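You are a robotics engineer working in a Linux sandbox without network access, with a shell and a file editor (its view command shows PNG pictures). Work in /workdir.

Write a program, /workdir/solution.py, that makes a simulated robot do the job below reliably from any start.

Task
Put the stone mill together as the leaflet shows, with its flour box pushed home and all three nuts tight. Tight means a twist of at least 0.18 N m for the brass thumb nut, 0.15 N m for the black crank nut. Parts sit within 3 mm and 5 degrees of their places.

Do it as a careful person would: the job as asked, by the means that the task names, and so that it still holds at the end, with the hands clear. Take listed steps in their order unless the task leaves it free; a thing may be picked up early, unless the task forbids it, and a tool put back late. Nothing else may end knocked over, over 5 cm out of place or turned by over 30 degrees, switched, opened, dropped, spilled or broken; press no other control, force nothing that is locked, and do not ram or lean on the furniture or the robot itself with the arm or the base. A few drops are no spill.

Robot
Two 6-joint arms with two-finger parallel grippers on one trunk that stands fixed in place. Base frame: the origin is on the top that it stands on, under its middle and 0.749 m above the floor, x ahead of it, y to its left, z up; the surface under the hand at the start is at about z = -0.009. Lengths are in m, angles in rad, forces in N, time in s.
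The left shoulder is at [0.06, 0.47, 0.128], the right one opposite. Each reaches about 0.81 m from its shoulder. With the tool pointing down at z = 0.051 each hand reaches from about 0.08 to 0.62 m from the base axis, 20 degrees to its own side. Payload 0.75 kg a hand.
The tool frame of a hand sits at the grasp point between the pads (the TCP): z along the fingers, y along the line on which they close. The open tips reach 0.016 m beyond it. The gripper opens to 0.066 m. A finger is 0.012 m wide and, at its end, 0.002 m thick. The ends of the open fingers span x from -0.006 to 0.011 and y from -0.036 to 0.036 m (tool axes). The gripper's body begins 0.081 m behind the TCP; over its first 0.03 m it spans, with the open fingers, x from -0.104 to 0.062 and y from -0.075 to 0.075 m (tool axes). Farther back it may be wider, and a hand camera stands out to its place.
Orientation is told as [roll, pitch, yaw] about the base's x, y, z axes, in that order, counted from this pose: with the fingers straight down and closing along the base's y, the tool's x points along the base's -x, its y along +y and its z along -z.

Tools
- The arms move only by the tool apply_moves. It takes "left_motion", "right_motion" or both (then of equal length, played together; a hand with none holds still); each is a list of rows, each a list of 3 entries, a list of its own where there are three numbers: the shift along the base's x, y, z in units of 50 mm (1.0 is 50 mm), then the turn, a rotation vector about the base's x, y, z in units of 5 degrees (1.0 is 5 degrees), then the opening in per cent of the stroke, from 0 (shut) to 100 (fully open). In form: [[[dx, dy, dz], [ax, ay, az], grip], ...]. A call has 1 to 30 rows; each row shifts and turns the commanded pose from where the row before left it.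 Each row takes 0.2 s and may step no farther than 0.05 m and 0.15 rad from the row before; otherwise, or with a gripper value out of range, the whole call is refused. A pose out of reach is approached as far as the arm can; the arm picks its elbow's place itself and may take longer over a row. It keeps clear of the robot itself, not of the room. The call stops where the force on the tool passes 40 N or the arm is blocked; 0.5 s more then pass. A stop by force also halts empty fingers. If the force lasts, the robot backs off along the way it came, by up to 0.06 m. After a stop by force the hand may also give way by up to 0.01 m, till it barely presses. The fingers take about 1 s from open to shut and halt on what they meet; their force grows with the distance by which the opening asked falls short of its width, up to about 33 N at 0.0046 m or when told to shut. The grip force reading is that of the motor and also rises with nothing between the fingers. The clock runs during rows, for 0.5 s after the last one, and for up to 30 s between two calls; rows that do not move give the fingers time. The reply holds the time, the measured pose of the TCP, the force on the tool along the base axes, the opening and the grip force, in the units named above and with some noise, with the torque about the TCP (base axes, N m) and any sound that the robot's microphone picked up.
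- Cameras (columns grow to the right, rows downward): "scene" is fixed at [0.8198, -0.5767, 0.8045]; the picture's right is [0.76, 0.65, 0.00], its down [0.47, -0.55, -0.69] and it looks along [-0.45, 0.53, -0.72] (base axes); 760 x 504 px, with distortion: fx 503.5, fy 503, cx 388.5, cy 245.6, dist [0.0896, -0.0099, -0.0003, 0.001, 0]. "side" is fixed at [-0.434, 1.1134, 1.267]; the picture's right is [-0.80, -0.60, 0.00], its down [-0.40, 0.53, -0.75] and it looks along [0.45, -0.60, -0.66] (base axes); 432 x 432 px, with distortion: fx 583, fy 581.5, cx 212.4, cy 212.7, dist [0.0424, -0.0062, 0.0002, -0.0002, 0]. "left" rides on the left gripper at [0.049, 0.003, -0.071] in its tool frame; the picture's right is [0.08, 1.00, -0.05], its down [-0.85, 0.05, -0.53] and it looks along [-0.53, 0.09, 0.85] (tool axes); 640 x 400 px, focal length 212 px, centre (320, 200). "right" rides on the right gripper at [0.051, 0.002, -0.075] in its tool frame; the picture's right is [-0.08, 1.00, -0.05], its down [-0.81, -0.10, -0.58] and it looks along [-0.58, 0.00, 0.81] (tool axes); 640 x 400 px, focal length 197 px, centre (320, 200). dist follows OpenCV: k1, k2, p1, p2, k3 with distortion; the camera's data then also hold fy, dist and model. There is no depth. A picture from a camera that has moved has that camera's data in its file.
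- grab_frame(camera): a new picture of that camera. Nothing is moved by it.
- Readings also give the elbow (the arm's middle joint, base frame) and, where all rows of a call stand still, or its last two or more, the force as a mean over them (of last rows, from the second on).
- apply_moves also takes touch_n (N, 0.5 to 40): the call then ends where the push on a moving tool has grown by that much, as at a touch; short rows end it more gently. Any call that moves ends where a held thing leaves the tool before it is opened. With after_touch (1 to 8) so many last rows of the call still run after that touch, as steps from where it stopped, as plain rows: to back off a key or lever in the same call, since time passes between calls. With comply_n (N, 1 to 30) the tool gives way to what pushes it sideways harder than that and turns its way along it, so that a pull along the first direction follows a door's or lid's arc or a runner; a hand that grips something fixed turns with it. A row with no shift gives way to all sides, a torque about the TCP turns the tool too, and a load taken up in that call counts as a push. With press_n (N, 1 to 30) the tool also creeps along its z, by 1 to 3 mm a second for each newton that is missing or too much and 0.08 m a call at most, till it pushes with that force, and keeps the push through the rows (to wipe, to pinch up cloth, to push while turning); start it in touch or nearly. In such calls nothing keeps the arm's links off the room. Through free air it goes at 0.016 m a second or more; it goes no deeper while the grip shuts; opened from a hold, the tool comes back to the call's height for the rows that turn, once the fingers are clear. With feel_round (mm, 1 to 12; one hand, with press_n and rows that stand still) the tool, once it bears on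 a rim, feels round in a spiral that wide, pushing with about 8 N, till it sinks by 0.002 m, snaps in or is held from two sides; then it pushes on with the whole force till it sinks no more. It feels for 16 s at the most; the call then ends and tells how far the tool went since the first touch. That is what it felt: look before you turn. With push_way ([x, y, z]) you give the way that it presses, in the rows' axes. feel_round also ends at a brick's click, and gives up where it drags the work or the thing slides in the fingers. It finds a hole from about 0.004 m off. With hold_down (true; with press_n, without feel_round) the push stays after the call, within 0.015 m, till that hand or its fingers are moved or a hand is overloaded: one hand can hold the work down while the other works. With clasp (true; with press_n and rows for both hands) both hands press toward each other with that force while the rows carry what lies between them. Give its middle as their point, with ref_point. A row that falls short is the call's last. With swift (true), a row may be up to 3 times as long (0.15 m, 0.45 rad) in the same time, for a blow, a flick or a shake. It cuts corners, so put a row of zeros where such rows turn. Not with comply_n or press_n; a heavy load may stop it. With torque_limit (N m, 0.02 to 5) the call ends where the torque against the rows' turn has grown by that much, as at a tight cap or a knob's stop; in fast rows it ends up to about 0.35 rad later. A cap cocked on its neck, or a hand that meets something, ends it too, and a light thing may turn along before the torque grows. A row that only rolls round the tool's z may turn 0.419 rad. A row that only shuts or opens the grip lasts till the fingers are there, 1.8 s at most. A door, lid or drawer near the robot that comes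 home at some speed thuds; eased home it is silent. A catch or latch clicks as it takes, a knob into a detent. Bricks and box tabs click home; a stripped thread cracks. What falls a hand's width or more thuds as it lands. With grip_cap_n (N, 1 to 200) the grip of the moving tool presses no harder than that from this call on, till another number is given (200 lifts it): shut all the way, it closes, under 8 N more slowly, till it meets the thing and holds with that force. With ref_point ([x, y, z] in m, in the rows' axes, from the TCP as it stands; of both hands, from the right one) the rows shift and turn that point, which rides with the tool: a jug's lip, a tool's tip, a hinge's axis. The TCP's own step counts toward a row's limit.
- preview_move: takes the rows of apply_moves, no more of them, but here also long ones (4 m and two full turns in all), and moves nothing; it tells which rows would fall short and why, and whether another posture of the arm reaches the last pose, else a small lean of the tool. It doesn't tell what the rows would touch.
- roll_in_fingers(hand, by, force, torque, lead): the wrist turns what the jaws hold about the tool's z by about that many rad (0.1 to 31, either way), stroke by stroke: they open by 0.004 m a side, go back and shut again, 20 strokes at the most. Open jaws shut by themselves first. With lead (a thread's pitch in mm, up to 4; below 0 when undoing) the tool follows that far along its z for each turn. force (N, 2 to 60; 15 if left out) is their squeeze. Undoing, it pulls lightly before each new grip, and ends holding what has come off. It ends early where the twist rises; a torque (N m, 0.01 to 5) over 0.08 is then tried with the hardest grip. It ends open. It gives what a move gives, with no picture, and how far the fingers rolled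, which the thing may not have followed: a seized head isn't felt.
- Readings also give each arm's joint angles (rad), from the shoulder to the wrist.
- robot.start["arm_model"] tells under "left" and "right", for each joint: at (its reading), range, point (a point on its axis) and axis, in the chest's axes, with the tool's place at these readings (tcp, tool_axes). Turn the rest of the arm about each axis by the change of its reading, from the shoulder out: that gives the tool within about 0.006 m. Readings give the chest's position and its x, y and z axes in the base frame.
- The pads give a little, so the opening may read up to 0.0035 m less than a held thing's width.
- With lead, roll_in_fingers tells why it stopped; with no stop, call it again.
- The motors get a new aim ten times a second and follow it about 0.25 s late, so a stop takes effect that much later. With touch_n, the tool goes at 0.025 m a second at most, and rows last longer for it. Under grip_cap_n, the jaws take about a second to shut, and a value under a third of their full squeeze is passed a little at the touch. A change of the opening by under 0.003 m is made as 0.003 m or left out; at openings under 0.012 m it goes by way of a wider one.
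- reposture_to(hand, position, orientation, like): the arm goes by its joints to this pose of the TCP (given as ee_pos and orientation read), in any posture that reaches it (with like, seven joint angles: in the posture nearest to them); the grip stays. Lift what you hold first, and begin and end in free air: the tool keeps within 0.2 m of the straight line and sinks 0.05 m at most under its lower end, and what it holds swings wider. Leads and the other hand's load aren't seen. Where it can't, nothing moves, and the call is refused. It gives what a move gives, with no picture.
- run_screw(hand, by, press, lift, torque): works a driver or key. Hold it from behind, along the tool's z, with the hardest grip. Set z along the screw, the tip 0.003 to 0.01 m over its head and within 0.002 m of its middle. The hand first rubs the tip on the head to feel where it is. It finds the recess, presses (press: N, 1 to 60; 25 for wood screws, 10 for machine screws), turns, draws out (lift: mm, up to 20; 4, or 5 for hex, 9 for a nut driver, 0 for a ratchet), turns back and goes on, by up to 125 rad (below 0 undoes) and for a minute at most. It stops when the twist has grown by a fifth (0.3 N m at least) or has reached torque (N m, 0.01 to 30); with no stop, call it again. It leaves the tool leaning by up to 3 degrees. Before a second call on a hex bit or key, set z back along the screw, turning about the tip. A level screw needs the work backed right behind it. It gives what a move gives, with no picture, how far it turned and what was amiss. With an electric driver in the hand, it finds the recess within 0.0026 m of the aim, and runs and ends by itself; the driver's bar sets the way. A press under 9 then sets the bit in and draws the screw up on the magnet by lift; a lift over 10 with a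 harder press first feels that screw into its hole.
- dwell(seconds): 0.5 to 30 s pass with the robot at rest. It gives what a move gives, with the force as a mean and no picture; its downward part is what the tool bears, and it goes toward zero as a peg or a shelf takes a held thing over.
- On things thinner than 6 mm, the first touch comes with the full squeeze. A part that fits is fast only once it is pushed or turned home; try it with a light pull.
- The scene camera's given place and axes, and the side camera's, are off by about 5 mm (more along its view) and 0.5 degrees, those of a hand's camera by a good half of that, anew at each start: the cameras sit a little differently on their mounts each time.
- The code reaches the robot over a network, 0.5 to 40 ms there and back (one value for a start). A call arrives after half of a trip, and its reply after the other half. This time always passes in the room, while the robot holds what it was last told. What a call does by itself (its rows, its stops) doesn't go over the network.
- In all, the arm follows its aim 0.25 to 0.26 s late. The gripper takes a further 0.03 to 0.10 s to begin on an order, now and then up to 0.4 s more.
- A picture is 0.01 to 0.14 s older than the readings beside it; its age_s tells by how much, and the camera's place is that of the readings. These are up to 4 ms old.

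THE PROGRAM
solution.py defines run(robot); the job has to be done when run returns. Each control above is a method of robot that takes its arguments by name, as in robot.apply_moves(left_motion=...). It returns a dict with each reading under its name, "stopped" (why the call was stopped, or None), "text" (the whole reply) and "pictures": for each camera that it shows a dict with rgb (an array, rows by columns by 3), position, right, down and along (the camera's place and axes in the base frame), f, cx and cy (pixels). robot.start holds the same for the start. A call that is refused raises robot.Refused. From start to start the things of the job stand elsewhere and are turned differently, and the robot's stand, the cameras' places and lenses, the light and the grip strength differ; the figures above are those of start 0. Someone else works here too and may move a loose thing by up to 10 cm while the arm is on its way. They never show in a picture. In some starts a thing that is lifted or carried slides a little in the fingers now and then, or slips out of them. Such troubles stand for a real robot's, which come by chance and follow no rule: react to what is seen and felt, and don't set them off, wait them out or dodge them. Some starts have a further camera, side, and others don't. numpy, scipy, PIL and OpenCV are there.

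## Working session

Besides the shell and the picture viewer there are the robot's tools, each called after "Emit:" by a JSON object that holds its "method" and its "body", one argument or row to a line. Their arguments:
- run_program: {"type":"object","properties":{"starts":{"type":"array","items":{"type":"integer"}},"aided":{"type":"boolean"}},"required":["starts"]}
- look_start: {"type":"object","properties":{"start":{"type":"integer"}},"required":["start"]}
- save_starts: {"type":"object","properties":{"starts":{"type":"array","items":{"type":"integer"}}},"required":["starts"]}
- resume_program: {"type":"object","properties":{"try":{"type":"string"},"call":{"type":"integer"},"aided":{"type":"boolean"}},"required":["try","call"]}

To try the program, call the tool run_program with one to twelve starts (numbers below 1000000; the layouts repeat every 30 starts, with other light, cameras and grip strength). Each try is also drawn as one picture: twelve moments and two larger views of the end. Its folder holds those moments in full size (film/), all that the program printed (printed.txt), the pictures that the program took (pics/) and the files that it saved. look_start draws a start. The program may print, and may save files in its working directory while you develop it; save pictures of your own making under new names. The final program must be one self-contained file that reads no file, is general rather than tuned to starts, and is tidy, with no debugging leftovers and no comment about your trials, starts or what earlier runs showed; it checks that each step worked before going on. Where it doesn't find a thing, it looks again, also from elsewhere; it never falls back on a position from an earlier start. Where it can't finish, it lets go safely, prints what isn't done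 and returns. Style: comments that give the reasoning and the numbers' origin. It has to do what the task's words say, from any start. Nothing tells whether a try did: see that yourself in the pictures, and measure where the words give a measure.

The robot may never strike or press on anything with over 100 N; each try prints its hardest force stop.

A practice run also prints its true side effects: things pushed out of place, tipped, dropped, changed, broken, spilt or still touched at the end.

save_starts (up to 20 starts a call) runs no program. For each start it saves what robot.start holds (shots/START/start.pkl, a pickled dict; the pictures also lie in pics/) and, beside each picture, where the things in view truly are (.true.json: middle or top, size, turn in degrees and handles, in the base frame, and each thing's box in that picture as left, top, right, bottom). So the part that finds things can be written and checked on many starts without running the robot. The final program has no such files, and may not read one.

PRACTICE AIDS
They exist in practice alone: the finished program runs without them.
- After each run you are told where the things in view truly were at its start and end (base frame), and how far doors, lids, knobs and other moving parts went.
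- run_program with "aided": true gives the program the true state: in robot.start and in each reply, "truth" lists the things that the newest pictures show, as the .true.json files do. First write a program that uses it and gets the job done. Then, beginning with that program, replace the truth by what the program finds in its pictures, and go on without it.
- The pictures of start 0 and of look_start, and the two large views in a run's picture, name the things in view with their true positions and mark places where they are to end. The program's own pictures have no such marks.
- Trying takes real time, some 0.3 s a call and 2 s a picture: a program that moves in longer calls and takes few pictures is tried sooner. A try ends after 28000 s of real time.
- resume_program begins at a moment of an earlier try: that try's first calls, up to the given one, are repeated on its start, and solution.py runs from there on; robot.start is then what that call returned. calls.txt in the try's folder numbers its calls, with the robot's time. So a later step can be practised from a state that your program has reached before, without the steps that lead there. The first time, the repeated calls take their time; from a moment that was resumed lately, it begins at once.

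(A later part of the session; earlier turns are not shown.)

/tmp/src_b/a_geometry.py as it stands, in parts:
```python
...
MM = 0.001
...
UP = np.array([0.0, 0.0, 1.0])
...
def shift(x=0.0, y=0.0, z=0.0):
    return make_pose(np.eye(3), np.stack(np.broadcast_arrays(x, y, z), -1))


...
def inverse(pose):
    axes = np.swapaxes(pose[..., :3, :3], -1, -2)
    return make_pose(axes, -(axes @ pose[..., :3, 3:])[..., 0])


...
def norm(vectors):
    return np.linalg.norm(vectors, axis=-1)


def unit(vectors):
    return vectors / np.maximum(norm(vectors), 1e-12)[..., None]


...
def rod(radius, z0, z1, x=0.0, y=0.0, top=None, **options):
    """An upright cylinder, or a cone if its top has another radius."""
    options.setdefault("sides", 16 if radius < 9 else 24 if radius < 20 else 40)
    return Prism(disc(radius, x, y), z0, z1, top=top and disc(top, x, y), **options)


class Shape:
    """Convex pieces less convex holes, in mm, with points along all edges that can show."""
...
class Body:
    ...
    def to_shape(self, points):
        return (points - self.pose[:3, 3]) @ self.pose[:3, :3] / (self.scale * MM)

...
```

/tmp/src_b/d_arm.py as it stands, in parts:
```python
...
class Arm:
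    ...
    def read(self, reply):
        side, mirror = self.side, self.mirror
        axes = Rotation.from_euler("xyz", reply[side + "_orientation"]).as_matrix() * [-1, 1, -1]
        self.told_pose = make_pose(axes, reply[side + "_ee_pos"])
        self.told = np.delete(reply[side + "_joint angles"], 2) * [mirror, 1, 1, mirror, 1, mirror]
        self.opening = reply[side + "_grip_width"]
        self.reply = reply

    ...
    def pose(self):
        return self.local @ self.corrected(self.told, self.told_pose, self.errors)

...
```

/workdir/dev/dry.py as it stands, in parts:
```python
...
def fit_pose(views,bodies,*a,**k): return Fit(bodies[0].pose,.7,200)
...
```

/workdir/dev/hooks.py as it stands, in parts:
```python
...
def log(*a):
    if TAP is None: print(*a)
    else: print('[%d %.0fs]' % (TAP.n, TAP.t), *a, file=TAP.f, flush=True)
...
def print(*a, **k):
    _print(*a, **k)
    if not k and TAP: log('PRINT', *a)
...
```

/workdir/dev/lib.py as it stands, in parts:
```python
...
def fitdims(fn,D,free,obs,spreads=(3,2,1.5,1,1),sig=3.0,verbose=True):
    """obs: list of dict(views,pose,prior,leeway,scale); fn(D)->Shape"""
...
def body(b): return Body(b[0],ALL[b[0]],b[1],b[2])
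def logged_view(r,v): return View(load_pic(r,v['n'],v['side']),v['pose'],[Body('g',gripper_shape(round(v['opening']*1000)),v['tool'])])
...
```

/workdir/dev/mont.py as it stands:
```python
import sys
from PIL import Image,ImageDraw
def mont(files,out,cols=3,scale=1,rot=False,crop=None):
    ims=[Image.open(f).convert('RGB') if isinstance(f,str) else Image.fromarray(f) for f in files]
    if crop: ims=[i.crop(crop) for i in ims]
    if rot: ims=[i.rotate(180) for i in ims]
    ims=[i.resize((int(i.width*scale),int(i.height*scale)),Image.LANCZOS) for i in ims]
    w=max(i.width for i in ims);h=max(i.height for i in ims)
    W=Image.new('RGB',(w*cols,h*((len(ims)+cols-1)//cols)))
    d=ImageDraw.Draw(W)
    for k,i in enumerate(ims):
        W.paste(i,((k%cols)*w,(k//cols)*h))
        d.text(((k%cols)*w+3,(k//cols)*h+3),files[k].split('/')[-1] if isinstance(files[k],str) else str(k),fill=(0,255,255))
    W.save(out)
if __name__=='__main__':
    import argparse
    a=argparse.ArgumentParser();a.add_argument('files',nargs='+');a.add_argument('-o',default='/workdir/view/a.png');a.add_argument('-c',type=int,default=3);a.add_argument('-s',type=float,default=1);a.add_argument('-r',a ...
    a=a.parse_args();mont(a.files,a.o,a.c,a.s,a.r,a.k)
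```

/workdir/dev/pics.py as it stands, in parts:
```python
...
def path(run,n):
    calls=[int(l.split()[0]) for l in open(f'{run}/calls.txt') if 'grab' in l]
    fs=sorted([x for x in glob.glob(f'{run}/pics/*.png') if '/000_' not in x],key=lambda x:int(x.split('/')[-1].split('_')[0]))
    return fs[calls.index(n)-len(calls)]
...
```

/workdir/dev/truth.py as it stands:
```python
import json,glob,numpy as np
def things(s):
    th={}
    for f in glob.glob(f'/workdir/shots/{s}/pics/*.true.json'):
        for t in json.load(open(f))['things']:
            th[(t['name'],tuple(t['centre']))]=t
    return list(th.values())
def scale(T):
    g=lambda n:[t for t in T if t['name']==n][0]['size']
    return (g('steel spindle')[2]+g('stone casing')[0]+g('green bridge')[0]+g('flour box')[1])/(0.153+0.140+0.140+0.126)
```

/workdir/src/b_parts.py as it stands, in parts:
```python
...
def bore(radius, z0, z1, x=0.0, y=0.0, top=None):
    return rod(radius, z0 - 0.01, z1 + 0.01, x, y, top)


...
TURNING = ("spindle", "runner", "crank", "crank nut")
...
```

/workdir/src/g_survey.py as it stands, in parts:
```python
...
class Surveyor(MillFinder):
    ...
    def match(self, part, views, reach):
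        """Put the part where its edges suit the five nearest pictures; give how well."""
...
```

```bash
cd /workdir && cat src/f_mill.py; for r in runs/030_*; do echo == $r; grep -h "EASE .*nut\|LIFTS\|SEEN .*nut\|SCREWED\|SOUND\|DROPPING" $r/out.log | cut -c1-170; done
```

```text
# ======================================================================================
# Finding the mill's base, and calibrating both arms on it
# ======================================================================================

def table_grid(cell, height):
    """Points that cover everything within reach of the arms."""
    x, y = np.meshgrid(np.arange(-0.4, 0.85, cell), np.arange(-0.9, 0.9, cell), indexing="ij")
    return np.stack([x, y, np.full_like(x, height)], -1)


def peaks(scores, apart, least):
    """Indices of local maxima, highest first."""
    found = np.argwhere((scores == ndimage.maximum_filter(scores, apart)) & (scores > least))
    return sorted(map(tuple, found), key=lambda index: -scores[index])


class Sighting:
    """A picture of the base with the arm's readings, and where the base seems to be in it."""

    def __init__(self, arm, view):
        self.arm, self.told, self.told_pose, self.view = arm, arm.told, arm.told_pose, view

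    def measure(self, base, reach=0):
        tool = self.arm.corrected(self.told, self.told_pose, self.arm.errors)
        self.view.blockers[0].pose, self.view.pose = tool, tool @ self.arm.mount
        guess = sight_search(self.view, base, reach) if reach else base.pose
        fit = fit_pose([self.view], [base.at(guess)], [0.02] * 3 + [0.1] * 3,
                       spreads=(5, 3, 2, 1.3, 0.8))
        self.base, self.scale = fit.pose, base.scale
        self.good = fit.support > 0.46 and fit.count > 150
        # No set of offsets explains the arm to better than 0.3 mm and 2 mrad.
        spread = (np.linalg.inv(fit.information + np.eye(6))
                  + np.diag([0.0003] * 3 + [0.002] * 3) ** 2)
        self.weights = self.good * np.linalg.cholesky(np.linalg.inv(spread)).T


class MillFinder(Bench):
    def fixed_views(self):
        blockers = [body for arm in self.arms for body in arm.bodies()] + self.fixtures
        return [View(self.robot.grab_frame(camera=name)["pictures"][name], blockers=blockers)
                for name in ("scene", "side") if name in self.robot.start["pictures"]]

    def find_base(self, views):
        """Try the base's edges on each large patch that is warmer in colour than the table."""
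        grid = table_grid(0.005, 0.055)
        fits = []
        for view in views:
            colour = view.sample(view.project(grid))
            shown = view.shows(grid.reshape(-1, 3)).reshape(grid.shape[:2])
            warmth = (colour[..., 0] - colour[..., 2]) / (colour.sum(2) + 30)
            ahead = shown & (norm(grid[..., :2] - [0.3, 0]) < 0.35)
            if not ahead.any():
                continue
            warm = np.float32(shown & (warmth > np.median(warmth[ahead]) + 0.03))
            patches = cv2.GaussianBlur(warm, (0, 0), 7) - cv2.GaussianBlur(warm, (0, 0), 25)
            for index in peaks(patches, 15, 0.12)[:6]:
                base = Body("base", BASE, shift(*grid[index][:2], self.table))
                poses = base.pose @ turn(2, np.arange(0, 360, 8) * DEG)
                for _, pose in search([view], base, poses, 0.05, 0.005)[:3]:
                    fits += [(fit_pose([view], [Body("base", BASE, pose, scale)],
                                       [0.02, 0.02, 0.001, 0, 0, 0.2]), scale)
                             for scale in (0.94, 0.99, 1.04)]
        fits = [(fit, scale) for fit, scale in fits if fit.count > 120 and fit.support > 0.38]
        fits.sort(key=lambda found: -found[0].support)
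        return [Body("base", BASE, fit.pose, scale) for k, (fit, scale) in enumerate(fits)
                if all(norm(fit.pose[:3, 3] - other.pose[:3, 3]) > 0.05 for other, _ in fits[:k])]

    def calibrate(self, base):
        """Look at the base in many postures. That gives the joints' offsets, the cameras'
        seats, and the base's pose and size. Gives the pictures; None if it isn't the base."""
        self.mill, self.scale = [base], base.scale
        sightings, seats = [], {arm: arm.mount for arm in self.arms}
        for arm in sorted(self.arms, key=lambda arm: norm(arm.shoulder - base.middle)):
            joints, distance = self.lookouts(arm, base.middle, (0.21, 0.26, 0.32),
                                             range(30, 90, 10), range(-180, 180, 30), 22)[:2]
            novelty, mounts = np.minimum(1, 2 - np.abs(joints[:, 5])), []
            for count in range(10):
                self.go_to_best(arm, joints, 5 * distance - novelty)
                novelty = np.minimum(novelty if count else 9,
                                     norm((joints - arm.joints) * [1, 1, 1, 1, 1, 0.4]))
                sightings.append(Sighting(arm, self.look(arm)))
                sightings[-1].measure(base, 50 if count < 3 else 20)
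                mounts.append(arm.find_mount(sightings[-1].view.picture))
                seats[arm] = max(mounts, key=lambda found: found[0])[1]
                self.adjust(sightings, seats)
                if sum(not sighting.good for sighting in sightings[-count - 1:]) > 4:
                    self.park(arm)
                    return None
            self.park(arm)
        views = [sighting.view for sighting in sightings]
        for last in (False, True):
            for sighting in sightings:
                sighting.measure(base)
            self.adjust(sightings, seats)
            placed = [view for view in views if self.anchor(view) is not None]
            if not last:
                self.find_front(placed)
        return placed

    def adjust(self, sightings, seats):
        """Least squares over all sightings so far; seats are the cameras' by the fingertips."""
        base = self.mill[0]
        start, scale = base.pose, base.scale
        # Expected sizes: of the base's error so far; then of Arm.errors and the seat's error.
        of_arm = [0.05] * 6 + [0.005] * 2 + [0.008, 0.003, 0.0015, 0.007, 0.007]
        sizes = np.r_[[0.015] * 3, 0.05, 0.04, (of_arm + [0.001] * 3 + [0.007] * 3) * 2]

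        def unpack(shares):
            values = shares * sizes
            arms = {arm: (part[:13], nudged(seats[arm], part[13:]))
                    for arm, part in zip(self.arms, np.split(values[5:], 2))}
            return nudged(start, np.r_[values[:3], 0, 0, values[3]]), scale + values[4], arms

        def misses(shares):
            pose, size, arms = unpack(shares)
            rows = [shares]
            for sighting in sightings:
                errors, mount = arms[sighting.arm]
                tool = sighting.arm.corrected(sighting.told, sighting.told_pose, errors)
                seen = inverse(tool @ mount) @ pose
                seen[:3, 3] *= sighting.scale / size
                miss = sighting.weights @ step_between(sighting.view.pose @ seen, sighting.base)
                rows.append(miss / (1 + miss @ miss / 20) ** 0.35)  # a false fit counts little
            return np.concatenate(rows)

        result = least_squares(misses, np.zeros(len(sizes)), ftol=1e-4, max_nfev=40)
        base.pose, base.scale, arms = unpack(result.x)
        self.scale, self.table = base.scale, base.pose[2, 3]
        for arm in self.arms:
            arm.errors, arm.mount = arms[arm]

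    def anchor(self, view, others=()):
        """Correct a picture's camera by the mill in it; gives that correction, or None."""
        firm = [body for body in self.mill if body.name not in TURNING]
        fit = fit_pose([view], firm, [0.003] * 3 + [0.008] * 3, spreads=(4, 2.5, 1.5, 0.8),
                       others=[*others, *(body for body in self.things() if body not in firm)])
        if fit.support < 0.3 or fit.count < 60:
            return None
        correction = self.mill[0].pose @ inverse(fit.pose)
        view.pose = correction @ view.pose
        return correction

    def find_front(self, views):
        """But for the opening for the flour box, the base looks much the same from both sides."""
        base, evidence = self.mill[0], 0.0
        for view, side in itertools.product(views, (-1, 1)):
            points = base.to_world(np.transpose(combinations([side * FRONT], [-41, 41],
                                                             range(12, 46, 3))))
            points = points[view.shows(points, [base])]
            if len(points):
                weight = match_edges(view, points, np.tile(UP, (len(points), 1)), 1.0)[1]
                evidence += side * np.sum(weight - 0.25)
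        if evidence < 0:
            base.pose = base.pose @ shift(2 * BASE.middle[0] * self.scale * MM) @ turn(2, np.pi)
== runs/030_start214
[329 696s] DROPPING spindle
== runs/030_start216
== runs/030_start217
[414 837s] DROPPING spindle
== runs/030_start219
[307 669s] DROPPING bed
[476 970s] DROPPING casing
[727 1388s]  EASE thumb nut True 3 [ -0.7 -53.3 171.3   2.   -1.5  30. ] [([-4.1, -56.1, 171.9], 46, 0)]
[728 1390s]  LIFTS True
[733 1397s]  EASE thumb nut True 3 [ -0.9 -54.  171.8  -3.3   1.9  30. ] [([-4.1, -56.1, 169.7], 45, 7)]
[734 1399s]  LIFTS True
[738 1403s]  EASE thumb nut True 2 [  0.9 -55.9 173.4  -0.2  -0.5  30. ] [([-3.1, -58.3, 172.9], 45, 3)]
[739 1405s]    SOUND heard: thud
[741 1406s]  SEEN thumb nut 1 0.20 [  0.9 -56.4 174.3   0.2   1.6  29.9] []
[749 1421s]  SEEN thumb nut 2 0.09 [  1.2 -56.2 175.2   0.4  -0.2  30.1] []
[755 1433s]  SEEN thumb nut 2 0.07 [ -0.3 -55.6 169.1  -0.6   0.1  30. ] []
[808 1529s]  EASE thumb nut True 3 [ -1.2 -58.  170.5  -0.6   0.2 -29.7] [([-4.1, -56.1, 171.9], -61, 0)]
[810 1532s]  LIFTS False
[813 1535s]  SEEN thumb nut 1 0.73 [ -1.3 -58.  171.4  -0.6   0.3 -29.5] [([-4.1, -56.1, 171.9], -61, 0)]
[887 1704s]  SCREWED 4.895833333333334
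[895 1718s]  SEEN thumb nut 2 0.68 [ -0.3 -55.6 163.7  -0.2  -0.2   0.9] [([-4.1, -56.1, 165.5], 30, 0)]
[995 1907s]  EASE thumb nut True 5 [ -0.   56.6 169.4   0.1   0.  119.7] [([-4.1, -56.1, 165.5], 30, 0), ([-3.5, 55.9, 171.9], -117, 0)]
[997 1909s]  LIFTS False
[1000 1912s]  SEEN thumb nut 1 0.89 [  0.   56.6 170.4  -0.2   0.4 119.9] [([-4.1, -56.1, 165.5], 30, 0), ([-3.5, 55.9, 171.9], -118, 0)]
[1070 2072s]  SCREWED 4.916666666666667
[1078 2086s]  SEEN thumb nut 2 0.74 [ -0.6  56.2 163.9  -0.2   0.9   1. ] [([-4.1, -56.1, 165.5], 30, 0), ([-3.5, 55.9, 165.5], 31, 0)]
[1093 2105s]  SCREWED 0.041666666666666664
[1101 2118s]  SEEN thumb nut 2 0.69 [ -0.2 -55.8 163.7  -0.7  -0.1   1. ] [([-4.1, -56.1, 165.5], 29, 0), ([-3.5, 55.9, 165.5], 31, 0)]
[1126 2162s] DROPPING crank
[1220 2334s] DROPPING crank nut
[1295 2450s]  EASE crank nut True 2 [   0.1    0.7  203.1   -0.7    0.2 -135. ] [([-3.9, -1.7, 204.9], 55, 1)]
[1297 2452s]  LIFTS False
[1300 2455s]  SEEN crank nut 1 0.70 [  -0.5    0.5  203.5   -1.6    0.9 -135. ] [([-3.9, -1.7, 204.9], 57, 1)]
[1406 2678s]  SCREWED 5.791666666666666
[1421 2703s]  SEEN crank nut 2 0.65 [  0.3  -0.6 196.9   0.5   0.7  -0.3] [([-2.8, -1.7, 199.6], -161, 1)]
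== runs/030_start221
[396 788s] DROPPING spindle
== runs/030_start222
[347 798s] DROPPING bush
[710 1464s] DROPPING pillar
[955 1879s]  EASE thumb nut True 5 [  -0.2  -52.8  171.6   -2.5   -0.1 -179.9] [([-5.9, -53.7, 170.0], 103, 0)]
[957 1881s]  LIFTS False
[960 1884s]  SEEN thumb nut 1 0.74 [  -0.1  -54.5  170.7    0.4    0.3 -179.6] [([-6.0, -54.7, 170.0], 103, 0)]
[1029 2048s]  SCREWED 4.833333333333334
[1038 2062s]  SEEN thumb nut 2 0.66 [ -0.6 -55.5 163.9   0.1  -0.2   0.3] [([-5.9, -53.7, 164.0], -89, 0)]
[1060 2092s]  EASE thumb nut True 3 [ -1.5  59.4 171.2   1.6   0.6   0.1] [([-5.6, 58.2, 170.0], 15, 0), ([-5.9, -53.7, 164.0], -89, 0)]
[1061 2094s]  LIFTS True
[1067 2102s]  EASE thumb nut True 3 [  1.3  56.4 173.3   0.8  -0.2   0.3] [([-2.8, 55.1, 171.0], 15, 2), ([-5.9, -53.7, 164.0], -89, 0)]
[1068 2103s]  LIFTS True
[1074 2111s]  EASE thumb nut True 3 [  0.8  54.9 172.8   1.8   0.5   0.3] [([-3.8, 54.1, 171.0], 14, 1), ([-5.9, -53.7, 164.0], -89, 0)]
[1075 2114s]    SOUND heard: thud
[1077 2115s]  SEEN thumb nut 1 0.22 [ -2.1  55.7 173.9   1.1  -3.7   0.1] [([-5.9, -53.7, 164.0], -88, 0)]
[1085 2125s]  SEEN thumb nut 2 0.12 [ -0.7  55.1 170.9   0.2   1.1  -0.2] [([-5.9, -53.7, 164.0], -88, 0)]
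[1091 2132s]  SEEN thumb nut 2 0.20 [ -2.1  56.1 179.4   6.1  -2.9  -0.3] [([-5.9, -53.7, 164.0], -88, 0)]
== runs/030_start224
[482 992s] DROPPING runner
[624 1249s] DROPPING hopper
[912 1769s] DROPPING thumb nut
[964 1854s]  EASE thumb nut True 3 [  0.1 -55.5 173.7   2.6  -2.5  29.9] [([-2.5, -53.5, 171.2], -151, 6)]
[966 1856s]  LIFTS False
[969 1858s]  SEEN thumb nut 1 0.26 [ -0.5 -56.6 172.5  -1.7  -1.8  30.3] [([1.4, -39.2, 159.7], 164, 90)]
[977 1871s]  SEEN thumb nut 2 0.28 [  0.4 -55.5 175.8   9.6   2.2  29.7] [([1.4, -39.2, 159.7], 164, 90)]
[983 1880s]  SEEN thumb nut 2 0.22 [  1.2 -55.8 170.1  -0.9   4.5  29.9] [([1.4, -39.2, 159.7], 164, 90)]
[1066 2027s]  EASE thumb nut True 22 [  0.7 -54.4 174.3   1.3   0.5   0. ] [([-2.4, -32.5, 161.6], 168, 90), ([-3.4, -55.4, 173.1], 46, 0)]
[1068 2029s]  LIFTS False
[1071 2031s]  SEEN thumb nut 1 0.77 [  0.3 -56.  171.9   0.5   2.1  -0.3] [([-2.4, -32.5, 161.6], 168, 90), ([-3.4, -55.4, 173.1], 46, 0)]
[1240 2359s]  SCREWED 7.041666666666668
[1248 2371s]  SEEN thumb nut 2 0.64 [ -0.6 -56.  163.7   0.    0.3   0.9] [([4.3, -20.1, 162.6], 161, 90), ([-3.4, -55.4, 165.5], -75, 0)]
== runs/030_start225
[330 688s] DROPPING spindle
== runs/030_start226
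[340 680s] DROPPING bush
[796 1460s] DROPPING thumb nut
[860 1569s]  EASE thumb nut True 3 [  1.5 -57.2 173.1  -1.4   0.7  14.6] [([3.1, -54.9, 172.4], 101, 0)]
[861 1570s]  LIFTS True
[870 1580s]  EASE thumb nut True 5 [ -2.2 -58.8 171.9  -1.3   0.6  15.2] [([0.0, -56.0, 170.3], 91, 0)]
[872 1582s]  LIFTS False
[881 1595s]  SEEN thumb nut 2 0.72 [ -1.6 -55.  169.5  -0.2   0.9  14.6] [([0.0, -56.0, 170.3], 90, 0)]
[1004 1824s]  SCREWED 4.854166666666666
[1013 1840s]  SEEN thumb nut 2 0.72 [ -0.3 -55.5 163.8   0.5   0.5  -0.7] [([0.0, -56.0, 165.1], 90, 0)]
[1062 1916s]  EASE thumb nut True 2 [ -0.6  56.  170.4   0.1   0.  -15. ] [([0.0, -56.0, 165.1], 90, 0), ([0.8, 56.3, 170.3], 137, 0)]
[1063 1917s]  LIFTS True
[1073 1931s]  EASE thumb nut True 4 [ -0.5  55.9 170.4  -0.1  -0.6 -15.2] [([0.0, -56.0, 165.1], 90, 0), ([0.8, 56.3, 170.3], 144, 0)]
[1074 1932s]  LIFTS True
[1081 1943s]  EASE thumb nut True 4 [ -0.6  55.8 170.3   0.   -0.2 -15.3] [([0.0, -56.0, 165.1], 90, 0), ([0.8, 56.3, 170.3], 144, 0)]
[1084 1947s]  SEEN thumb nut 1 0.84 [ -0.3  56.  170.2   0.3  -0.5 -15. ] [([0.0, -56.0, 165.1], 90, 0), ([0.8, 56.3, 171.4], 144, 0)]
[1153 2107s]  SCREWED 5.104166666666667
[1161 2120s]  SEEN thumb nut 2 0.69 [ -0.5  56.  163.8   0.1   0.2  -0.7] [([0.0, -56.0, 165.1], 90, 0), ([0.8, 56.3, 165.1], 135, 0)]
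[1179 2142s]  SCREWED 0.041666666666666664
[1188 2153s]  SEEN thumb nut 2 0.72 [ -0.3 -55.9 163.8   0.1   0.3  -0.4] [([0.0, -56.0, 165.1], 86, 0), ([0.8, 56.3, 165.1], 135, 0)]
[1243 2239s] DROPPING crank nut
[1319 2367s]  EASE crank nut True 3 [ -0.9   0.5 204.7   0.1  -0.1 -60. ] [([-1.2, -0.4, 204.9], 59, 1)]
[1321 2369s]  LIFTS False
[1324 2373s]  SEEN crank nut 1 0.71 [  0.5  -0.7 204.4  -0.5   1.4 -60.1] [([-0.1, -1.4, 204.9], 59, 1)]
[1530 2716s]  SCREWED 7.062500000000002
[1544 2740s]  SEEN crank nut 2 0.60 [  0.6  -0.9 197.3   0.8   1.6  -0.6] [([1.0, -1.4, 198.6], 63, 1)]
== runs/030_start228
[598 1147s] DROPPING hopper
== runs/030_start231
[305 680s] DROPPING bush
== runs/030_start232
[594 1192s] DROPPING pillar
```

```bash
cd /workdir && cat dev/lib.py; sed -n '/^\[1051 /,/^\[1077 /p' runs/030_start222/out.log | cut -c1-170; ls runs/030_start222/ov | sed -n '/1054/,/1077/p'; python dev/mont.py runs/030_start222/ov/{1054,1056,1060,1074}hold.jpg -c 2 -s 1.2
```

```text
import glob,sys,pickle,time
sys.path.insert(0,'/workdir/dev')
for _f in sorted(glob.glob('/workdir/src/*.py')): exec(compile(open(_f).read(),_f,'exec'))
from mont import mont
import truth
np.set_printoptions(precision=2,suppress=True,linewidth=220)
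def overlay(view,bodies,others=(),k=3,crop=None,rot=True,pad=12,size=None):
    P=[view.project(view.edges(b,[*others,*[o for o in bodies if o is not b]])[0]) for b in bodies]
    if crop=='auto':
        A=np.vstack(P)
        if len(A)==0: A=np.array([[0,0],view.size])
        c=(A.min(0)+A.max(0))/2;h=min((A.max(0)-A.min(0)).max()/2+pad,199)
        c=np.clip(c,h,view.size-h);crop=(int(c[0]-h),int(c[1]-h),int(c[0]-h)+int(2*h),int(c[1]-h)+int(2*h))
    if crop is None: crop=(0,0,*view.size)
    im=view.picture['rgb'].astype(np.float32)[crop[1]:crop[3],crop[0]:crop[2]]
    if size: k=size/max(im.shape[:2])
    im=cv2.resize(im,None,fx=k,fy=k,interpolation=cv2.INTER_CUBIC).clip(0,255)
    im=(255*(im/255)**0.8).astype(np.uint8)
    for i,p in enumerate(P):
        for u in (p-crop[:2]+0.5)*k-0.5: cv2.circle(im,(int(round(u[0]*8)),int(round(u[1]*8))),6,[(0,255,0),(255,0,255),(0,255,255),(255,255,0)][i%4],-1,cv2.LINE_AA,3)
    return np.ascontiguousarray(im[::-1,::-1]) if rot and view.size[0]==640 else im
from scipy.spatial import cKDTree
R0=np.diag([-1.,1,-1])
def rpose(r,h): return make_pose(Rotation.from_euler('xyz',r[h+'_orientation']).as_matrix()@R0,r[h+'_ee_pos'])
def coarse(v,b,reach=40,rolls=(-4,-2,0,2,4),zooms=(0.94,0.97,1,1.03,1.06)):
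    best=(-1,b.pose)
    ax=unit(b.middle-v.eye)
    for r in rolls:
        for z in zooms:
            P=shift(*v.eye)@nudged(np.eye(4),np.r_[(z-1)*(b.middle-v.eye),ax*r*DEG])@shift(*-v.eye)@b.pose
            for re in (reach,8):
                pts,al=v.edges(b.at(P),gap=5)
                if len(pts)<8: s=-1;break
                S=v.shift_scores(pts,al,re);j,i=np.unravel_index(S.argmax(),S.shape);s=S.max()
                c=pts.mean(0);a=unit(c-v.eye);a2=v.rays(v.project(c)+[i-re,j-re])
                P=shift(*v.eye)@nudged(np.eye(4),np.r_[0,0,0,np.cross(a,a2)])@shift(*-v.eye)@P
            if s>best[0]: best=(s,P)
    return best
def fitdims(fn,D,free,obs,spreads=(3,2,1.5,1,1),sig=3.0,verbose=True):
    """obs: list of dict(views,pose,prior,leeway,scale); fn(D)->Shape"""
    D=dict(D)
    for sp in spreads:
        S=fn(D);pert=[]
        feat=lambda P,T:np.c_[P,3*unit(T)]
        for k in free:
            S2=fn({**D,k:D[k]+0.02});pert.append((S2,cKDTree(feat(S2.points,S2.tangents))))
        fn(D)
        n=len(free);H=np.eye(n)/sig**2;g=np.zeros(n);sup=[];keep=[]
        for o in obs:
            b=Body('x',S,o['pose'],o.get('scale',1))
            f=fit_pose(o['views'],[b],o['leeway'],spreads=(sp,),prior=o['prior'],others=o.get('others',()));o['pose']=f.pose;b=b.at(f.pose);sup.append(f.support);o['fit']=f
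            J=[];W=[];Rr=[]
            for v in o['views']:
                P,A=v.edges(b,o.get('others',()))
                if len(P)<3: continue
                m,w,sl=match_edges(v,P,A,sp);Pl=b.to_shape(P);Al=A@b.pose[:3,:3]
                cols=[]
                for S2,T in pert:
                    i=T.query(feat(Pl,Al))[1];d=S2.points[i]-Pl;t2=unit(S2.tangents[i]);d-=t2*np.sum(d*t2,1)[:,None]
                    d[norm(d)>0.06]=0
                    cols.append(np.sum(sl*(d@b.pose[:3,:3].T*b.scale*MM),1)/0.02)
                J.append(np.c_[np.array(cols).T,sl,np.cross(P-b.pose[:3,3],sl)]);W.append(w);Rr.append(m)
            if not J: continue
            J=np.vstack(J);W=np.concatenate(W)/2.25;Rr=np.concatenate(Rr)
            A=(J.T*W)@J;bb=(J.T*W)@Rr;K=np.diag(1/np.maximum(o['leeway'],1e-6)**2)
            A[n:,n:]+=K;bb[n:]+=K@step_between(o['pose'],o['prior'])
            X=np.linalg.solve(A[n:,n:],np.c_[A[n:,:n],bb[n:]]);H+=A[:n,:n]-A[:n,n:]@X[:,:n];g+=bb[:n]-A[:n,n:]@X[:,n];keep.append((o,X))
        dx=np.linalg.solve(H,g)
        for o,X in keep:o['pose']=nudged(o['pose'],X[:,n]-X[:,:n]@dx)
        for k,x in zip(free,dx):D[k]=float(D[k]+x)
    if verbose:
        print('support',np.round(np.mean(sup),3),np.round(np.min(sup),3))
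        print(', '.join(f'{k}={D[k]:.2f}({s:.2f})' for k,s in zip(free,np.sqrt(np.diag(np.linalg.inv(H))))))
    return D
def fingers0(w=66,m=1.5):
    P=[]
    for s in(-1,1):
        yy=lambda a,b:sorted((s*a,s*b))
        P.append(Prism(oblong(-30-m,24+m,*yy(w/2+7.4-m,w/2+37+m)),-64,16+m,top=oblong(-2.2-m,7.6+m,*yy(w/2-m,w/2+1.5+m))))
    return Shape(P,[],50)
def tips0(w=66):
    P=[]
    for s in(-1,1):
        yy=lambda a,b:sorted((s*a,s*b))
        P.append(Prism(oblong(-19.9,17.75,*yy(w/2+4.74,w/2+24.4)),-35,16,top=oblong(-2.23,7.61,*yy(w/2,w/2+1.53))))
    S=Shape(P,[],0.5);k=S.points[:,2]>-20
    for a in('points','tangents','face_a','face_b','crease'):setattr(S,a,getattr(S,a)[k])
    S.crease[:]=False
    return S
def mount0(pic,r,h):
    v=View(pic);v.pose=inverse(rpose(r,h))@v.pose
    b=Body('f',tips0(r[h+'_grip_width']*1000),np.eye(4));P,A=v.edges(b);Sx=v.shift_scores(P,A,25);j,i=np.unravel_index(cv2.blur(Sx,(5,5)).argmax(),Sx.shape)
    c=np.array([0,0,0.005]);a2=v.rays(v.project(c)+[i-25,j-25]);t=v.eye+a2*norm(c-v.eye)-c
    f=fit_pose([v],[b.at(shift(*t))],[.003]*3+[.005]*3,spreads=(8,6,4,3,2,1),prior=np.eye(4))
    return inverse(f.pose)@v.pose,v.pose,f.support
import json
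from PIL import Image
def load_pic(run,n,cam):
    calls=[int(l.split()[0]) for l in open(f'{run}/calls.txt') if 'grab' in l]
    fs=sorted([x for x in glob.glob(f'{run}/pics/*.png') if '/000_' not in x],key=lambda x:int(x.split('/')[-1].split('_')[0]))
    f=fs[calls.index(n)-len(calls)];assert cam in f.split('/')[-1],(f,cam)
    p=json.load(open(f[:-3]+'json'));p['rgb']=np.array(Image.open(f).convert('RGB'));return p
class Fake:
    def __init__(s,n): s.start=pickle.load(open(f'/workdir/shots/{n%30}/start.pkl','rb'))
def set_arm(a,q,w=0.066):
    a.told=np.array(q,float);a.told_pose=a.forward(a.told);a.opening=w
TN={'flour box':'box','brass bush':'bush','grey bed stone':'bed','steel spindle':'spindle','beige runner stone':'runner','stone casing':'casing','wooden hopper':'hopper','black pillar':'pillar','green bridge':'bridge','orange crank':'crank','brass thumb nut':'thumb nut','black crank nut':'crank nut','spindle block':'block'}
def true_bodies(T,sc):
    out=[]
    for t in T:
        P=shift(*t['centre'][:2],t['foot_top_z'][0])@turn(2,t['yaw']*DEG)
        if t['name']=='leaflet': out.append(Body('leaflet',LEAFLET,P,t['size'][0]/.420))
        elif t['name'] in TN:
            n=TN[t['name']];S=SHAPES[n]
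            if n in('casing','bridge','box','bed'):P=P@turn(2,np.pi/2)
            out.append(Body(n,S,P@shift(*(-S.middle[:2]*sc*MM)),sc))
    return out
def layout(cls,s):
    J=cls(Fake(s));T=truth.things(s);J.scale=truth.scale(T)*1.031;J.loose=true_bodies(T,J.scale);J.table=min(b.pose[2,3] for b in J.loose)
    P=pickle.load(open('/workdir/dev/mills.pkl','rb'))[s];P=(P[0] if isinstance(P,(tuple,list)) else P).copy();P[2,3]=J.table
    h=[heading(b.pose)+np.pi/2 for b in J.loose if b.name=='leaflet']
    if np.cos(heading(P)-(h[0] if h else 0))<0 and s not in(20,):P=P@turn(2,np.pi)
    J.mill=[Body('base',BASE,P,J.scale)]
    for a in J.arms:set_arm(a,[0,-.55,1.7,0,1.7,0])
    return J
ALL={**SHAPES,'base':BASE,'leaflet':LEAFLET}
def body(b): return Body(b[0],ALL[b[0]],b[1],b[2])
def logged_view(r,v): return View(load_pic(r,v['n'],v['side']),v['pose'],[Body('g',gripper_shape(round(v['opening']*1000)),v['tool'])])
class Up(pickle.Unpickler):
    def persistent_load(s,k): return None if k=='tap' else SEATS[k] if isinstance(k,int) else {**globals(),**SHAPES}[k]
class Rec:
    """a recorded survey run"""
    def __init__(s,r,cls=None):
        s.r=r;s.views,_=pickle.load(open(r+'/log.pkl','rb'));s.extra=pickle.load(open(r+'/extra.pkl','rb'));s.n=int(r.split('start')[1])
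        cls=cls or Surveyor;J=s.J=cls.__new__(cls);J.__dict__.update(Up(open(sorted(glob.glob(r+'/state_*.pkl'),key=lambda f:int(f.split('_')[-1][:-4]))[0],'rb')).load())
        s.truth=true_bodies(s.extra['truth'],J.scale)
    def view(s,v,pose=None):
        V=logged_view(s.r,v);V.n=v['n']
        if pose is not None: V.blockers[0].pose=pose@inverse(V.pose)@V.blockers[0].pose;V.pose=pose
        o=s.J.arms[v['side']=='left'];sh,el,t=o.frames(v['other'][0])
        V.blockers+=[Body('g',gripper_shape(round(v['other'][1]*1000)),t),Body('f',LINK,el),Body('u',LINK,sh@turn(1,.2))]
        return V
    def survey(s):
        D={v['n']:v for v in s.views};return [s.view(D[n],P) for n,P in s.extra['views']]
    def fixed(s): return [View(load_pic(s.r,n,c)) for n,c in zip(s.extra['fixed'],('scene','side'))]
[1051 2077s]   hold sup 0.90 n 109 [ 0.2 -0.1 -0.2  0.1  1.3 -0.1] w 25.8
[1054 2084s]   anchor [-1.1  0.7  0.1 -0.1 -0.2 -0.2]
[1054 2084s]   hold sup 0.85 n 110 [ 0.3 -0.  -0.3  0.1  0.5 -0.1] w 25.8
[1056 2085s]   anchor [ 0.2  0.   0.1  0.1  0.1 -0.1]
[1056 2085s]   hold sup 0.85 n 111 [ 0.7 -0.  -0.1 -0.   0.4  0. ] w 25.6
[1057 2086s]   settle 1 [-0.2  0.6 -0.3  0.1 -0.2 -0.1]
[1058 2089s]     to [  0.  171.2] err [-1.   1.1  0.8  0.3  0.2 -0. ] F [ 2. -0. 15.] 
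[1059 2092s]     to [  0. 168.] err [-1.   1.   4.   0.   0.1 -0. ] F [ 0.  2. 18.] 
[1060 2092s]   anchor [ 0.1  0.3 -0.2 -0.1 -0.1  0.2]
[1060 2092s]   hold sup 0.77 n 124 [ 2.3 -0.1 -0.3  0.1  1.8 -0. ] w 25.8
[1060 2092s]  EASE thumb nut True 3 [ -1.5  59.4 171.2   1.6   0.6   0.1] [([-5.6, 58.2, 170.0], 15, 0), ([-5.9, -53.7, 164.0], -89, 0)]
[1061 2094s]     to [ -1.5 177.2] err [ 0.7  0.4 -0.6  0.1  0.  -0.1] F [ -2.  -1. -10.] 
[1061 2094s]  LIFTS True
[1062 2094s]   anchor [-0.  -0.4  0.3 -0.   0.1 -0.1]
[1062 2094s]   hold sup 0.82 n 123 [-0.  -0.1  0.8 -0.   0.1 -0. ] w 25.8
[1064 2096s]   settle 2 [ 0.2  0.7  0.  -0.  -0.1 -0.1]
[1065 2099s]     to [  0.  171.5] err [ 0.3  1.1  2.  -0.   0.1  0.4] F [-0.  1. 10.] 
[1066 2102s]     to [  0.  169.5] err [ 1.3  0.4  4.  -0.3 -0.4  0.4] F [-1.  0. 10.] 
[1067 2102s]   anchor [-0.  -0.  -0.1  0.1 -0.  -0.1]
[1067 2102s]   hold sup 0.81 n 125 [ 0.1  0.1  0.1 -0.1  1.   0. ] w 25.8
[1067 2102s]  EASE thumb nut True 3 [  1.3  56.4 173.3   0.8  -0.2   0.3] [([-2.8, 55.1, 171.0], 15, 2), ([-5.9, -53.7, 164.0], -89, 0)]
[1068 2103s]     to [  1.3 179.3] err [-0.4  0.3 -0.2  0.   0.1 -0.3] F [  0.  -2. -10.] 
[1068 2103s]  LIFTS True
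[1069 2103s]   anchor [-0.   0.   0.  -0.  -0.1  0.1]
[1069 2103s]   hold sup 0.83 n 126 [-0.1  0.1  0.2 -0.2 -0.   0. ] w 25.8
[1071 2105s]   settle 2 [-0.1  0.1 -0.5  0.   0.1  0. ]
[1072 2108s]     to [  0. 171.] err [ 0.3 -0.3  2.1 -0.  -0.1  0.2] F [-1.  1. 11.] 
[1073 2111s]     to [  0.  169.1] err [ 1.  -1.4  3.8 -0.5 -0.3  0.3] F [ 4. -5. 14.] 
[1074 2111s]   anchor [ 0.1 -0.  -0.2  0.1  0.1 -0. ]
[1074 2111s]   hold sup 0.80 n 125 [ 0.3 -0.1 -0.2  0.1  2.4 -0.1] w 25.8
[1074 2111s]  EASE thumb nut True 3 [  0.8  54.9 172.8   1.8   0.5   0.3] [([-3.8, 54.1, 171.0], 14, 1), ([-5.9, -53.7, 164.0], -89, 0)]
[1075 2114s]    SOUND heard: thud
[1077 2115s]   anchor [ 0.1  0.8  0.4 -0.2  0.  -0.1]
1054hold.jpg
1056hold.jpg
1060hold.jpg
1062hold.jpg
1067hold.jpg
1069hold.jpg
1074hold.jpg
1077seen.jpg
```

View /workdir/view/a.png

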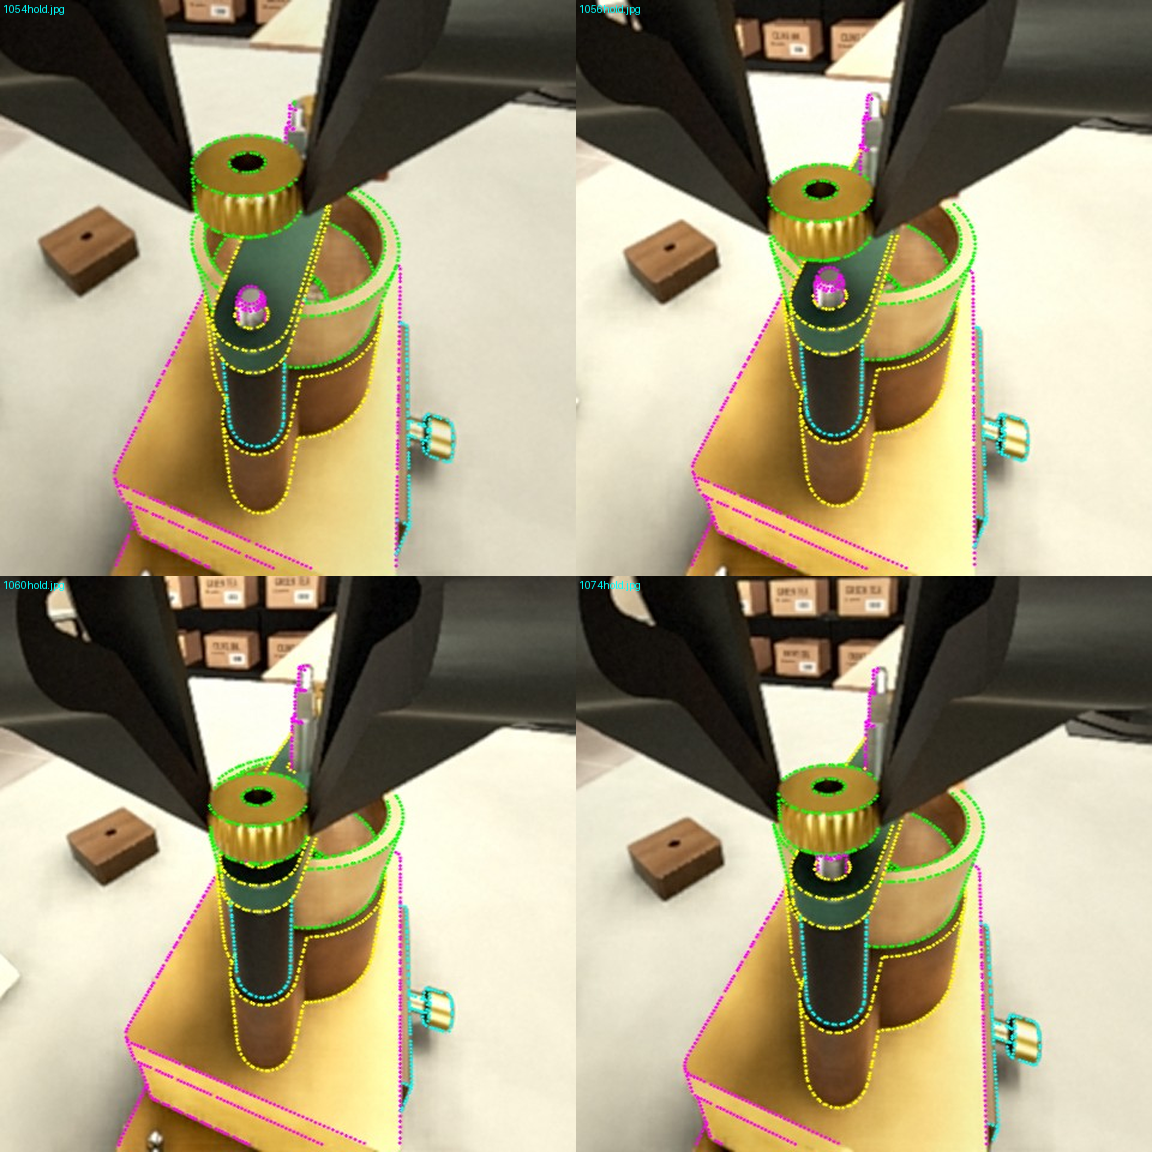

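```bash
cd /workdir && cat > dev/nutbias.py <<'E'
from lib import *
import re
rows=[]
for r in sorted(glob.glob('runs/02[789]_*')+glob.glob('runs/03*')):
    try: V,_=pickle.load(open(r+'/log.pkl','rb'))
    except Exception: continue
    L=open(r+'/out.log').read().split('\n')
    for l in L:
        m=re.match(r'\[(\d+) .*EASE (thumb nut|crank nut|pillar|bush) True \d+ \[([^\]]*)\] (.*)',l)
        if not m: continue
        n=int(m[1]);est=np.array(m[3].split(),float);v=[v for v in V if v['n']<=n][-1]
        B=body(v['mill'][0]);eye=B.to_shape(v['pose'][:3,3])
        seat={'thumb nut':[0,56*np.sign(est[1]),170],'crank nut':[0,0,203.5],'pillar':[0,56*np.sign(est[1]),109.5],'bush':[0,0,53.5]}[m[2]]
        e=est[:3]-seat;s=unit(eye-est[:3]-[0,0,10]);h=unit(s*[1,1,0]);
        rows.append((m[2],r[5:],n,v['side'],'toward %.1f side %.1f up %.1f  dip %.0f'%(e@h,e@np.cross(UP,h),e[2],np.degrees(np.arcsin(s[2]))),'sc %.3f w %.1f w/sc %.1f'%(v['scale'],v['opening']*1e3,(v['opening']*1e3+1.3)/v['scale'])))
for x in sorted(rows):
    if x[0] in sys.argv[1:]: print(*x)
E
python dev/nutbias.py "thumb nut" "crank nut"
```

```text
crank nut 029_start181 1004 right toward -1.8 side 0.5 up 0.0  dip 36 sc 0.981 w 23.8 w/sc 25.6
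crank nut 029_start182 979 right toward -0.3 side -0.2 up -1.5  dip 51 sc 0.969 w 23.5 w/sc 25.6
crank nut 029_start183 1044 right toward -0.7 side 0.1 up -1.3  dip 37 sc 0.948 w 22.9 w/sc 25.5
crank nut 029_start185 1012 left toward 0.2 side -1.2 up -0.8  dip 38 sc 0.961 w 23.1 w/sc 25.4
crank nut 029_start188 932 left toward -1.3 side -0.5 up 0.3  dip 39 sc 0.944 w 23.2 w/sc 26.0
crank nut 029_start190 1110 right toward -1.6 side -0.2 up 1.9  dip 78 sc 0.926 w 22.8 w/sc 26.0
crank nut 029_start193 959 right toward 0.4 side -0.6 up 0.3  dip 11 sc 0.973 w 23.6 w/sc 25.6
crank nut 029_start197 872 left toward -0.7 side -0.8 up -1.3  dip 72 sc 0.961 w 23.2 w/sc 25.5
crank nut 030_start219 1295 left toward 0.7 side -0.3 up -0.4  dip 10 sc 0.937 w 22.7 w/sc 25.6
crank nut 030_start226 1319 left toward 0.7 side 0.7 up 1.2  dip 15 sc 0.953 w 22.9 w/sc 25.4
thumb nut 029_start181 639 right toward 1.9 side 0.2 up 1.0  dip 46 sc 0.981 w 24.6 w/sc 26.4
thumb nut 029_start181 730 right toward 0.3 side -1.2 up -1.0  dip 17 sc 0.981 w 24.6 w/sc 26.4
thumb nut 029_start182 716 right toward 1.5 side 0.4 up 2.3  dip 49 sc 0.969 w 24.1 w/sc 26.2
thumb nut 029_start182 826 right toward 1.5 side -0.4 up 1.9  dip 50 sc 0.969 w 24.1 w/sc 26.2
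thumb nut 029_start183 712 right toward 2.0 side -0.7 up 2.5  dip 66 sc 0.948 w 23.8 w/sc 26.5
thumb nut 029_start183 833 left toward 1.9 side -0.4 up 2.4  dip 39 sc 0.948 w 23.8 w/sc 26.5
thumb nut 029_start185 650 right toward 2.9 side -0.7 up 2.2  dip 28 sc 0.961 w 24.1 w/sc 26.4
thumb nut 029_start185 834 right toward -0.4 side 0.0 up 0.4  dip 8 sc 0.961 w 24.1 w/sc 26.4
thumb nut 029_start188 666 right toward 0.6 side -0.9 up 0.6  dip 68 sc 0.944 w 23.6 w/sc 26.4
thumb nut 029_start188 779 left toward 1.8 side 0.3 up 1.3  dip 45 sc 0.944 w 23.9 w/sc 26.7
thumb nut 029_start190 713 left toward 1.3 side -0.0 up 1.9  dip 33 sc 0.926 w 23.2 w/sc 26.4
thumb nut 029_start190 937 left toward 1.8 side 1.0 up 1.9  dip 51 sc 0.926 w 23.2 w/sc 26.4
thumb nut 029_start193 647 left toward -0.4 side 0.6 up 2.2  dip 82 sc 0.973 w 24.6 w/sc 26.6
thumb nut 029_start193 767 left toward -0.3 side -0.1 up 1.9  dip 81 sc 0.973 w 24.4 w/sc 26.4
thumb nut 029_start197 630 left toward 1.6 side -0.5 up 2.2  dip 58 sc 0.961 w 23.9 w/sc 26.2
thumb nut 029_start197 730 left toward 0.3 side 0.1 up 0.7  dip 83 sc 0.961 w 24.6 w/sc 26.9
thumb nut 029_start199 724 right toward 2.0 side -0.3 up 0.5  dip 36 sc 0.984 w 24.6 w/sc 26.3
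thumb nut 029_start199 879 left toward 0.3 side -1.9 up 3.3  dip 39 sc 0.984 w 24.9 w/sc 26.6
thumb nut 030_start219 727 left toward 2.7 side 0.7 up 1.3  dip 48 sc 0.937 w 23.2 w/sc 26.1
thumb nut 030_start219 733 left toward 2.0 side 0.9 up 1.8  dip 46 sc 0.937 w 23.2 w/sc 26.1
thumb nut 030_start219 738 left toward 0.1 side -0.9 up 3.4  dip 50 sc 0.937 w 23.2 w/sc 26.1
thumb nut 030_start219 808 right toward 2.3 side -0.5 up 0.5  dip 21 sc 0.937 w 23.2 w/sc 26.1
thumb nut 030_start219 995 left toward 0.6 side -0.1 up -0.6  dip 81 sc 0.937 w 23.5 w/sc 26.5
thumb nut 030_start222 955 left toward 3.2 side -0.1 up 1.6  dip 47 sc 1.002 w 25.1 w/sc 26.3
thumb nut 030_start222 1060 left toward 3.7 side 0.3 up 1.2  dip 36 sc 1.002 w 25.8 w/sc 27.0
thumb nut 030_start222 1067 left toward -0.1 side -1.4 up 3.3  dip 34 sc 1.002 w 25.8 w/sc 27.0
thumb nut 030_start222 1074 left toward -1.3 side -0.4 up 2.8  dip 33 sc 1.002 w 25.8 w/sc 27.0
thumb nut 030_start224 964 right toward -0.5 side -0.0 up 3.7  dip 36 sc 1.046 w 26.3 w/sc 26.4
thumb nut 030_start224 1066 left toward 1.6 side -0.7 up 4.3  dip 63 sc 1.046 w 26.3 w/sc 26.4
thumb nut 030_start226 860 right toward 0.7 side 1.8 up 3.1  dip 30 sc 0.953 w 24.2 w/sc 26.8
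thumb nut 030_start226 870 right toward 3.3 side -1.3 up 1.9  dip 29 sc 0.953 w 23.8 w/sc 26.3
thumb nut 030_start226 1062 left toward 0.1 side 0.6 up 0.4  dip 81 sc 0.953 w 24.2 w/sc 26.8
thumb nut 030_start226 1073 left toward -0.0 side 0.5 up 0.4  dip 81 sc 0.953 w 23.9 w/sc 26.4
thumb nut 030_start226 1081 left toward -0.1 side 0.6 up 0.3  dip 81 sc 0.953 w 23.9 w/sc 26.4
```

```bash
cd /workdir && cat > dev/nutdims.py <<'E'
from lib import *
import re
name=sys.argv[1]
obs=[];held=[]
for r in sorted(glob.glob('runs/029_*')+glob.glob('runs/03*')):
    try: V,_=pickle.load(open(r+'/log.pkl','rb'))
    except Exception: continue
    L=open(r+'/out.log').read().split('\n')
    for l in L:
        m=re.match(r'\[(\d+) .*SEEN (%s) 2 0.[678]\d \[([^\]]*)\] (.*)'%name,l)
        if not m: continue
        n=int(m[1]);est=np.array(m[3].split(),float);vs=[v for v in V if v['n']<=n][-2:]
        if name=='thumb nut' and est[2]>166: continue
        mill=[body(b) for b in vs[-1]['mill']];B=mill[0];sc=B.scale
        P=B.pose@shift(*np.array([0,56*np.sign(est[1]),163.5] if name=='thumb nut' else est[:3])*sc*MM)
        oth=[b for b in mill if norm(b.pose[:3,3]-P[:3,3])>.009 or b.name!=name]
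        views=[]
        for v in vs:
            W=logged_view(r,v);firm=[b for b in oth if b.name not in TURNING]
            f=fit_pose([W],firm,[.003]*3+[.008]*3,spreads=(4,2.5,1.5,.8),others=[b for b in mill if b not in firm]);W.pose=B.pose@inverse(f.pose)@W.pose;views.append(W)
        obs.append(dict(views=views,pose=P,prior=P,leeway=[.0003,.0003,.0002,.01,.01,0] if name=='thumb nut' else [.001,.001,.0005,.02,.02,0],scale=sc,others=oth))
print(len(obs))
if name=='thumb nut':
    fn=lambda D:Shape([rod(D['R'],D['a'],D['b']),rod(D['r'],0,D['a'])],[bore(D['h'],0,D['b'])]);D=dict(R=12.7,a=4,b=15,r=8.3,h=4.2)
else:
    fn=lambda D:Shape([rod(D['R'],D['a'],D['b']),rod(D['R'],D['b'],D['c'],top=D['t']),rod(D['r'],0,D['a'])],[bore(3.2,0,12)]);D=dict(R=12.5,a=3.5,b=15,c=18.5,t=11,r=7.5)
fitdims(fn,D,list(D),obs,spreads=(2,1.5,1,.8))
E
python dev/nutdims.py "thumb nut" & python dev/nutdims.py "crank nut"; wait; python - <<'E'
import sys;sys.path.insert(0,'/workdir/dev')
import truth,numpy as np
R={}
for s in range(30):
    T=truth.things(s);sc=truth.scale(T)*1.031
    for t in T: R.setdefault(t['name'],[]).append(np.array(t['size'])/sc*1000)
for k,v in R.items():
    if len(v)>20: print(k,np.mean(v,0).round(2),np.std(v,0).round(2))
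E
```

```text
8
support 0.712 0.659
R=12.54(0.04), a=1.50(0.21), b=15.26(0.22), c=18.47(0.19), t=10.89(0.07), r=7.63(3.00)
25
support 0.751 0.669
R=12.91(0.02), a=3.97(0.06), b=15.44(0.05), r=8.28(0.09), h=4.03(0.05)
flour box [ 93.97 122.36  39.98] [0.35 0.25 0.32]
brass bush [19.99 19.99 24.05] [0.3  0.3  0.29]
grey bed stone [58.   58.   15.95] [0.27 0.27 0.32]
steel spindle [ 10.47  10.47 148.41] [0.23 0.23 0.28]
beige runner stone [58.   58.   19.04] [0.27 0.27 0.3 ]
stone casing [135.71  79.17  43.94] [0.2  0.3  0.29]
wooden hopper [83.95 83.95 42.92] [0.37 0.37 0.29]
black pillar [19.99 19.99 43.94] [0.3  0.3  0.29]
green bridge [135.71  27.88   9.93] [0.2  0.3  0.36]
orange crank [101.8   24.05  51.93] [0.38 0.29 0.29]
brass thumb nut [26.66 26.66 14.94] [0.28 0.28 0.32]
black crank nut [25.64 25.64 18.5 ] [0.27 0.27 0.28]
spindle block [60.04 60.04 25.97] [0.27 0.27 0.29]
```

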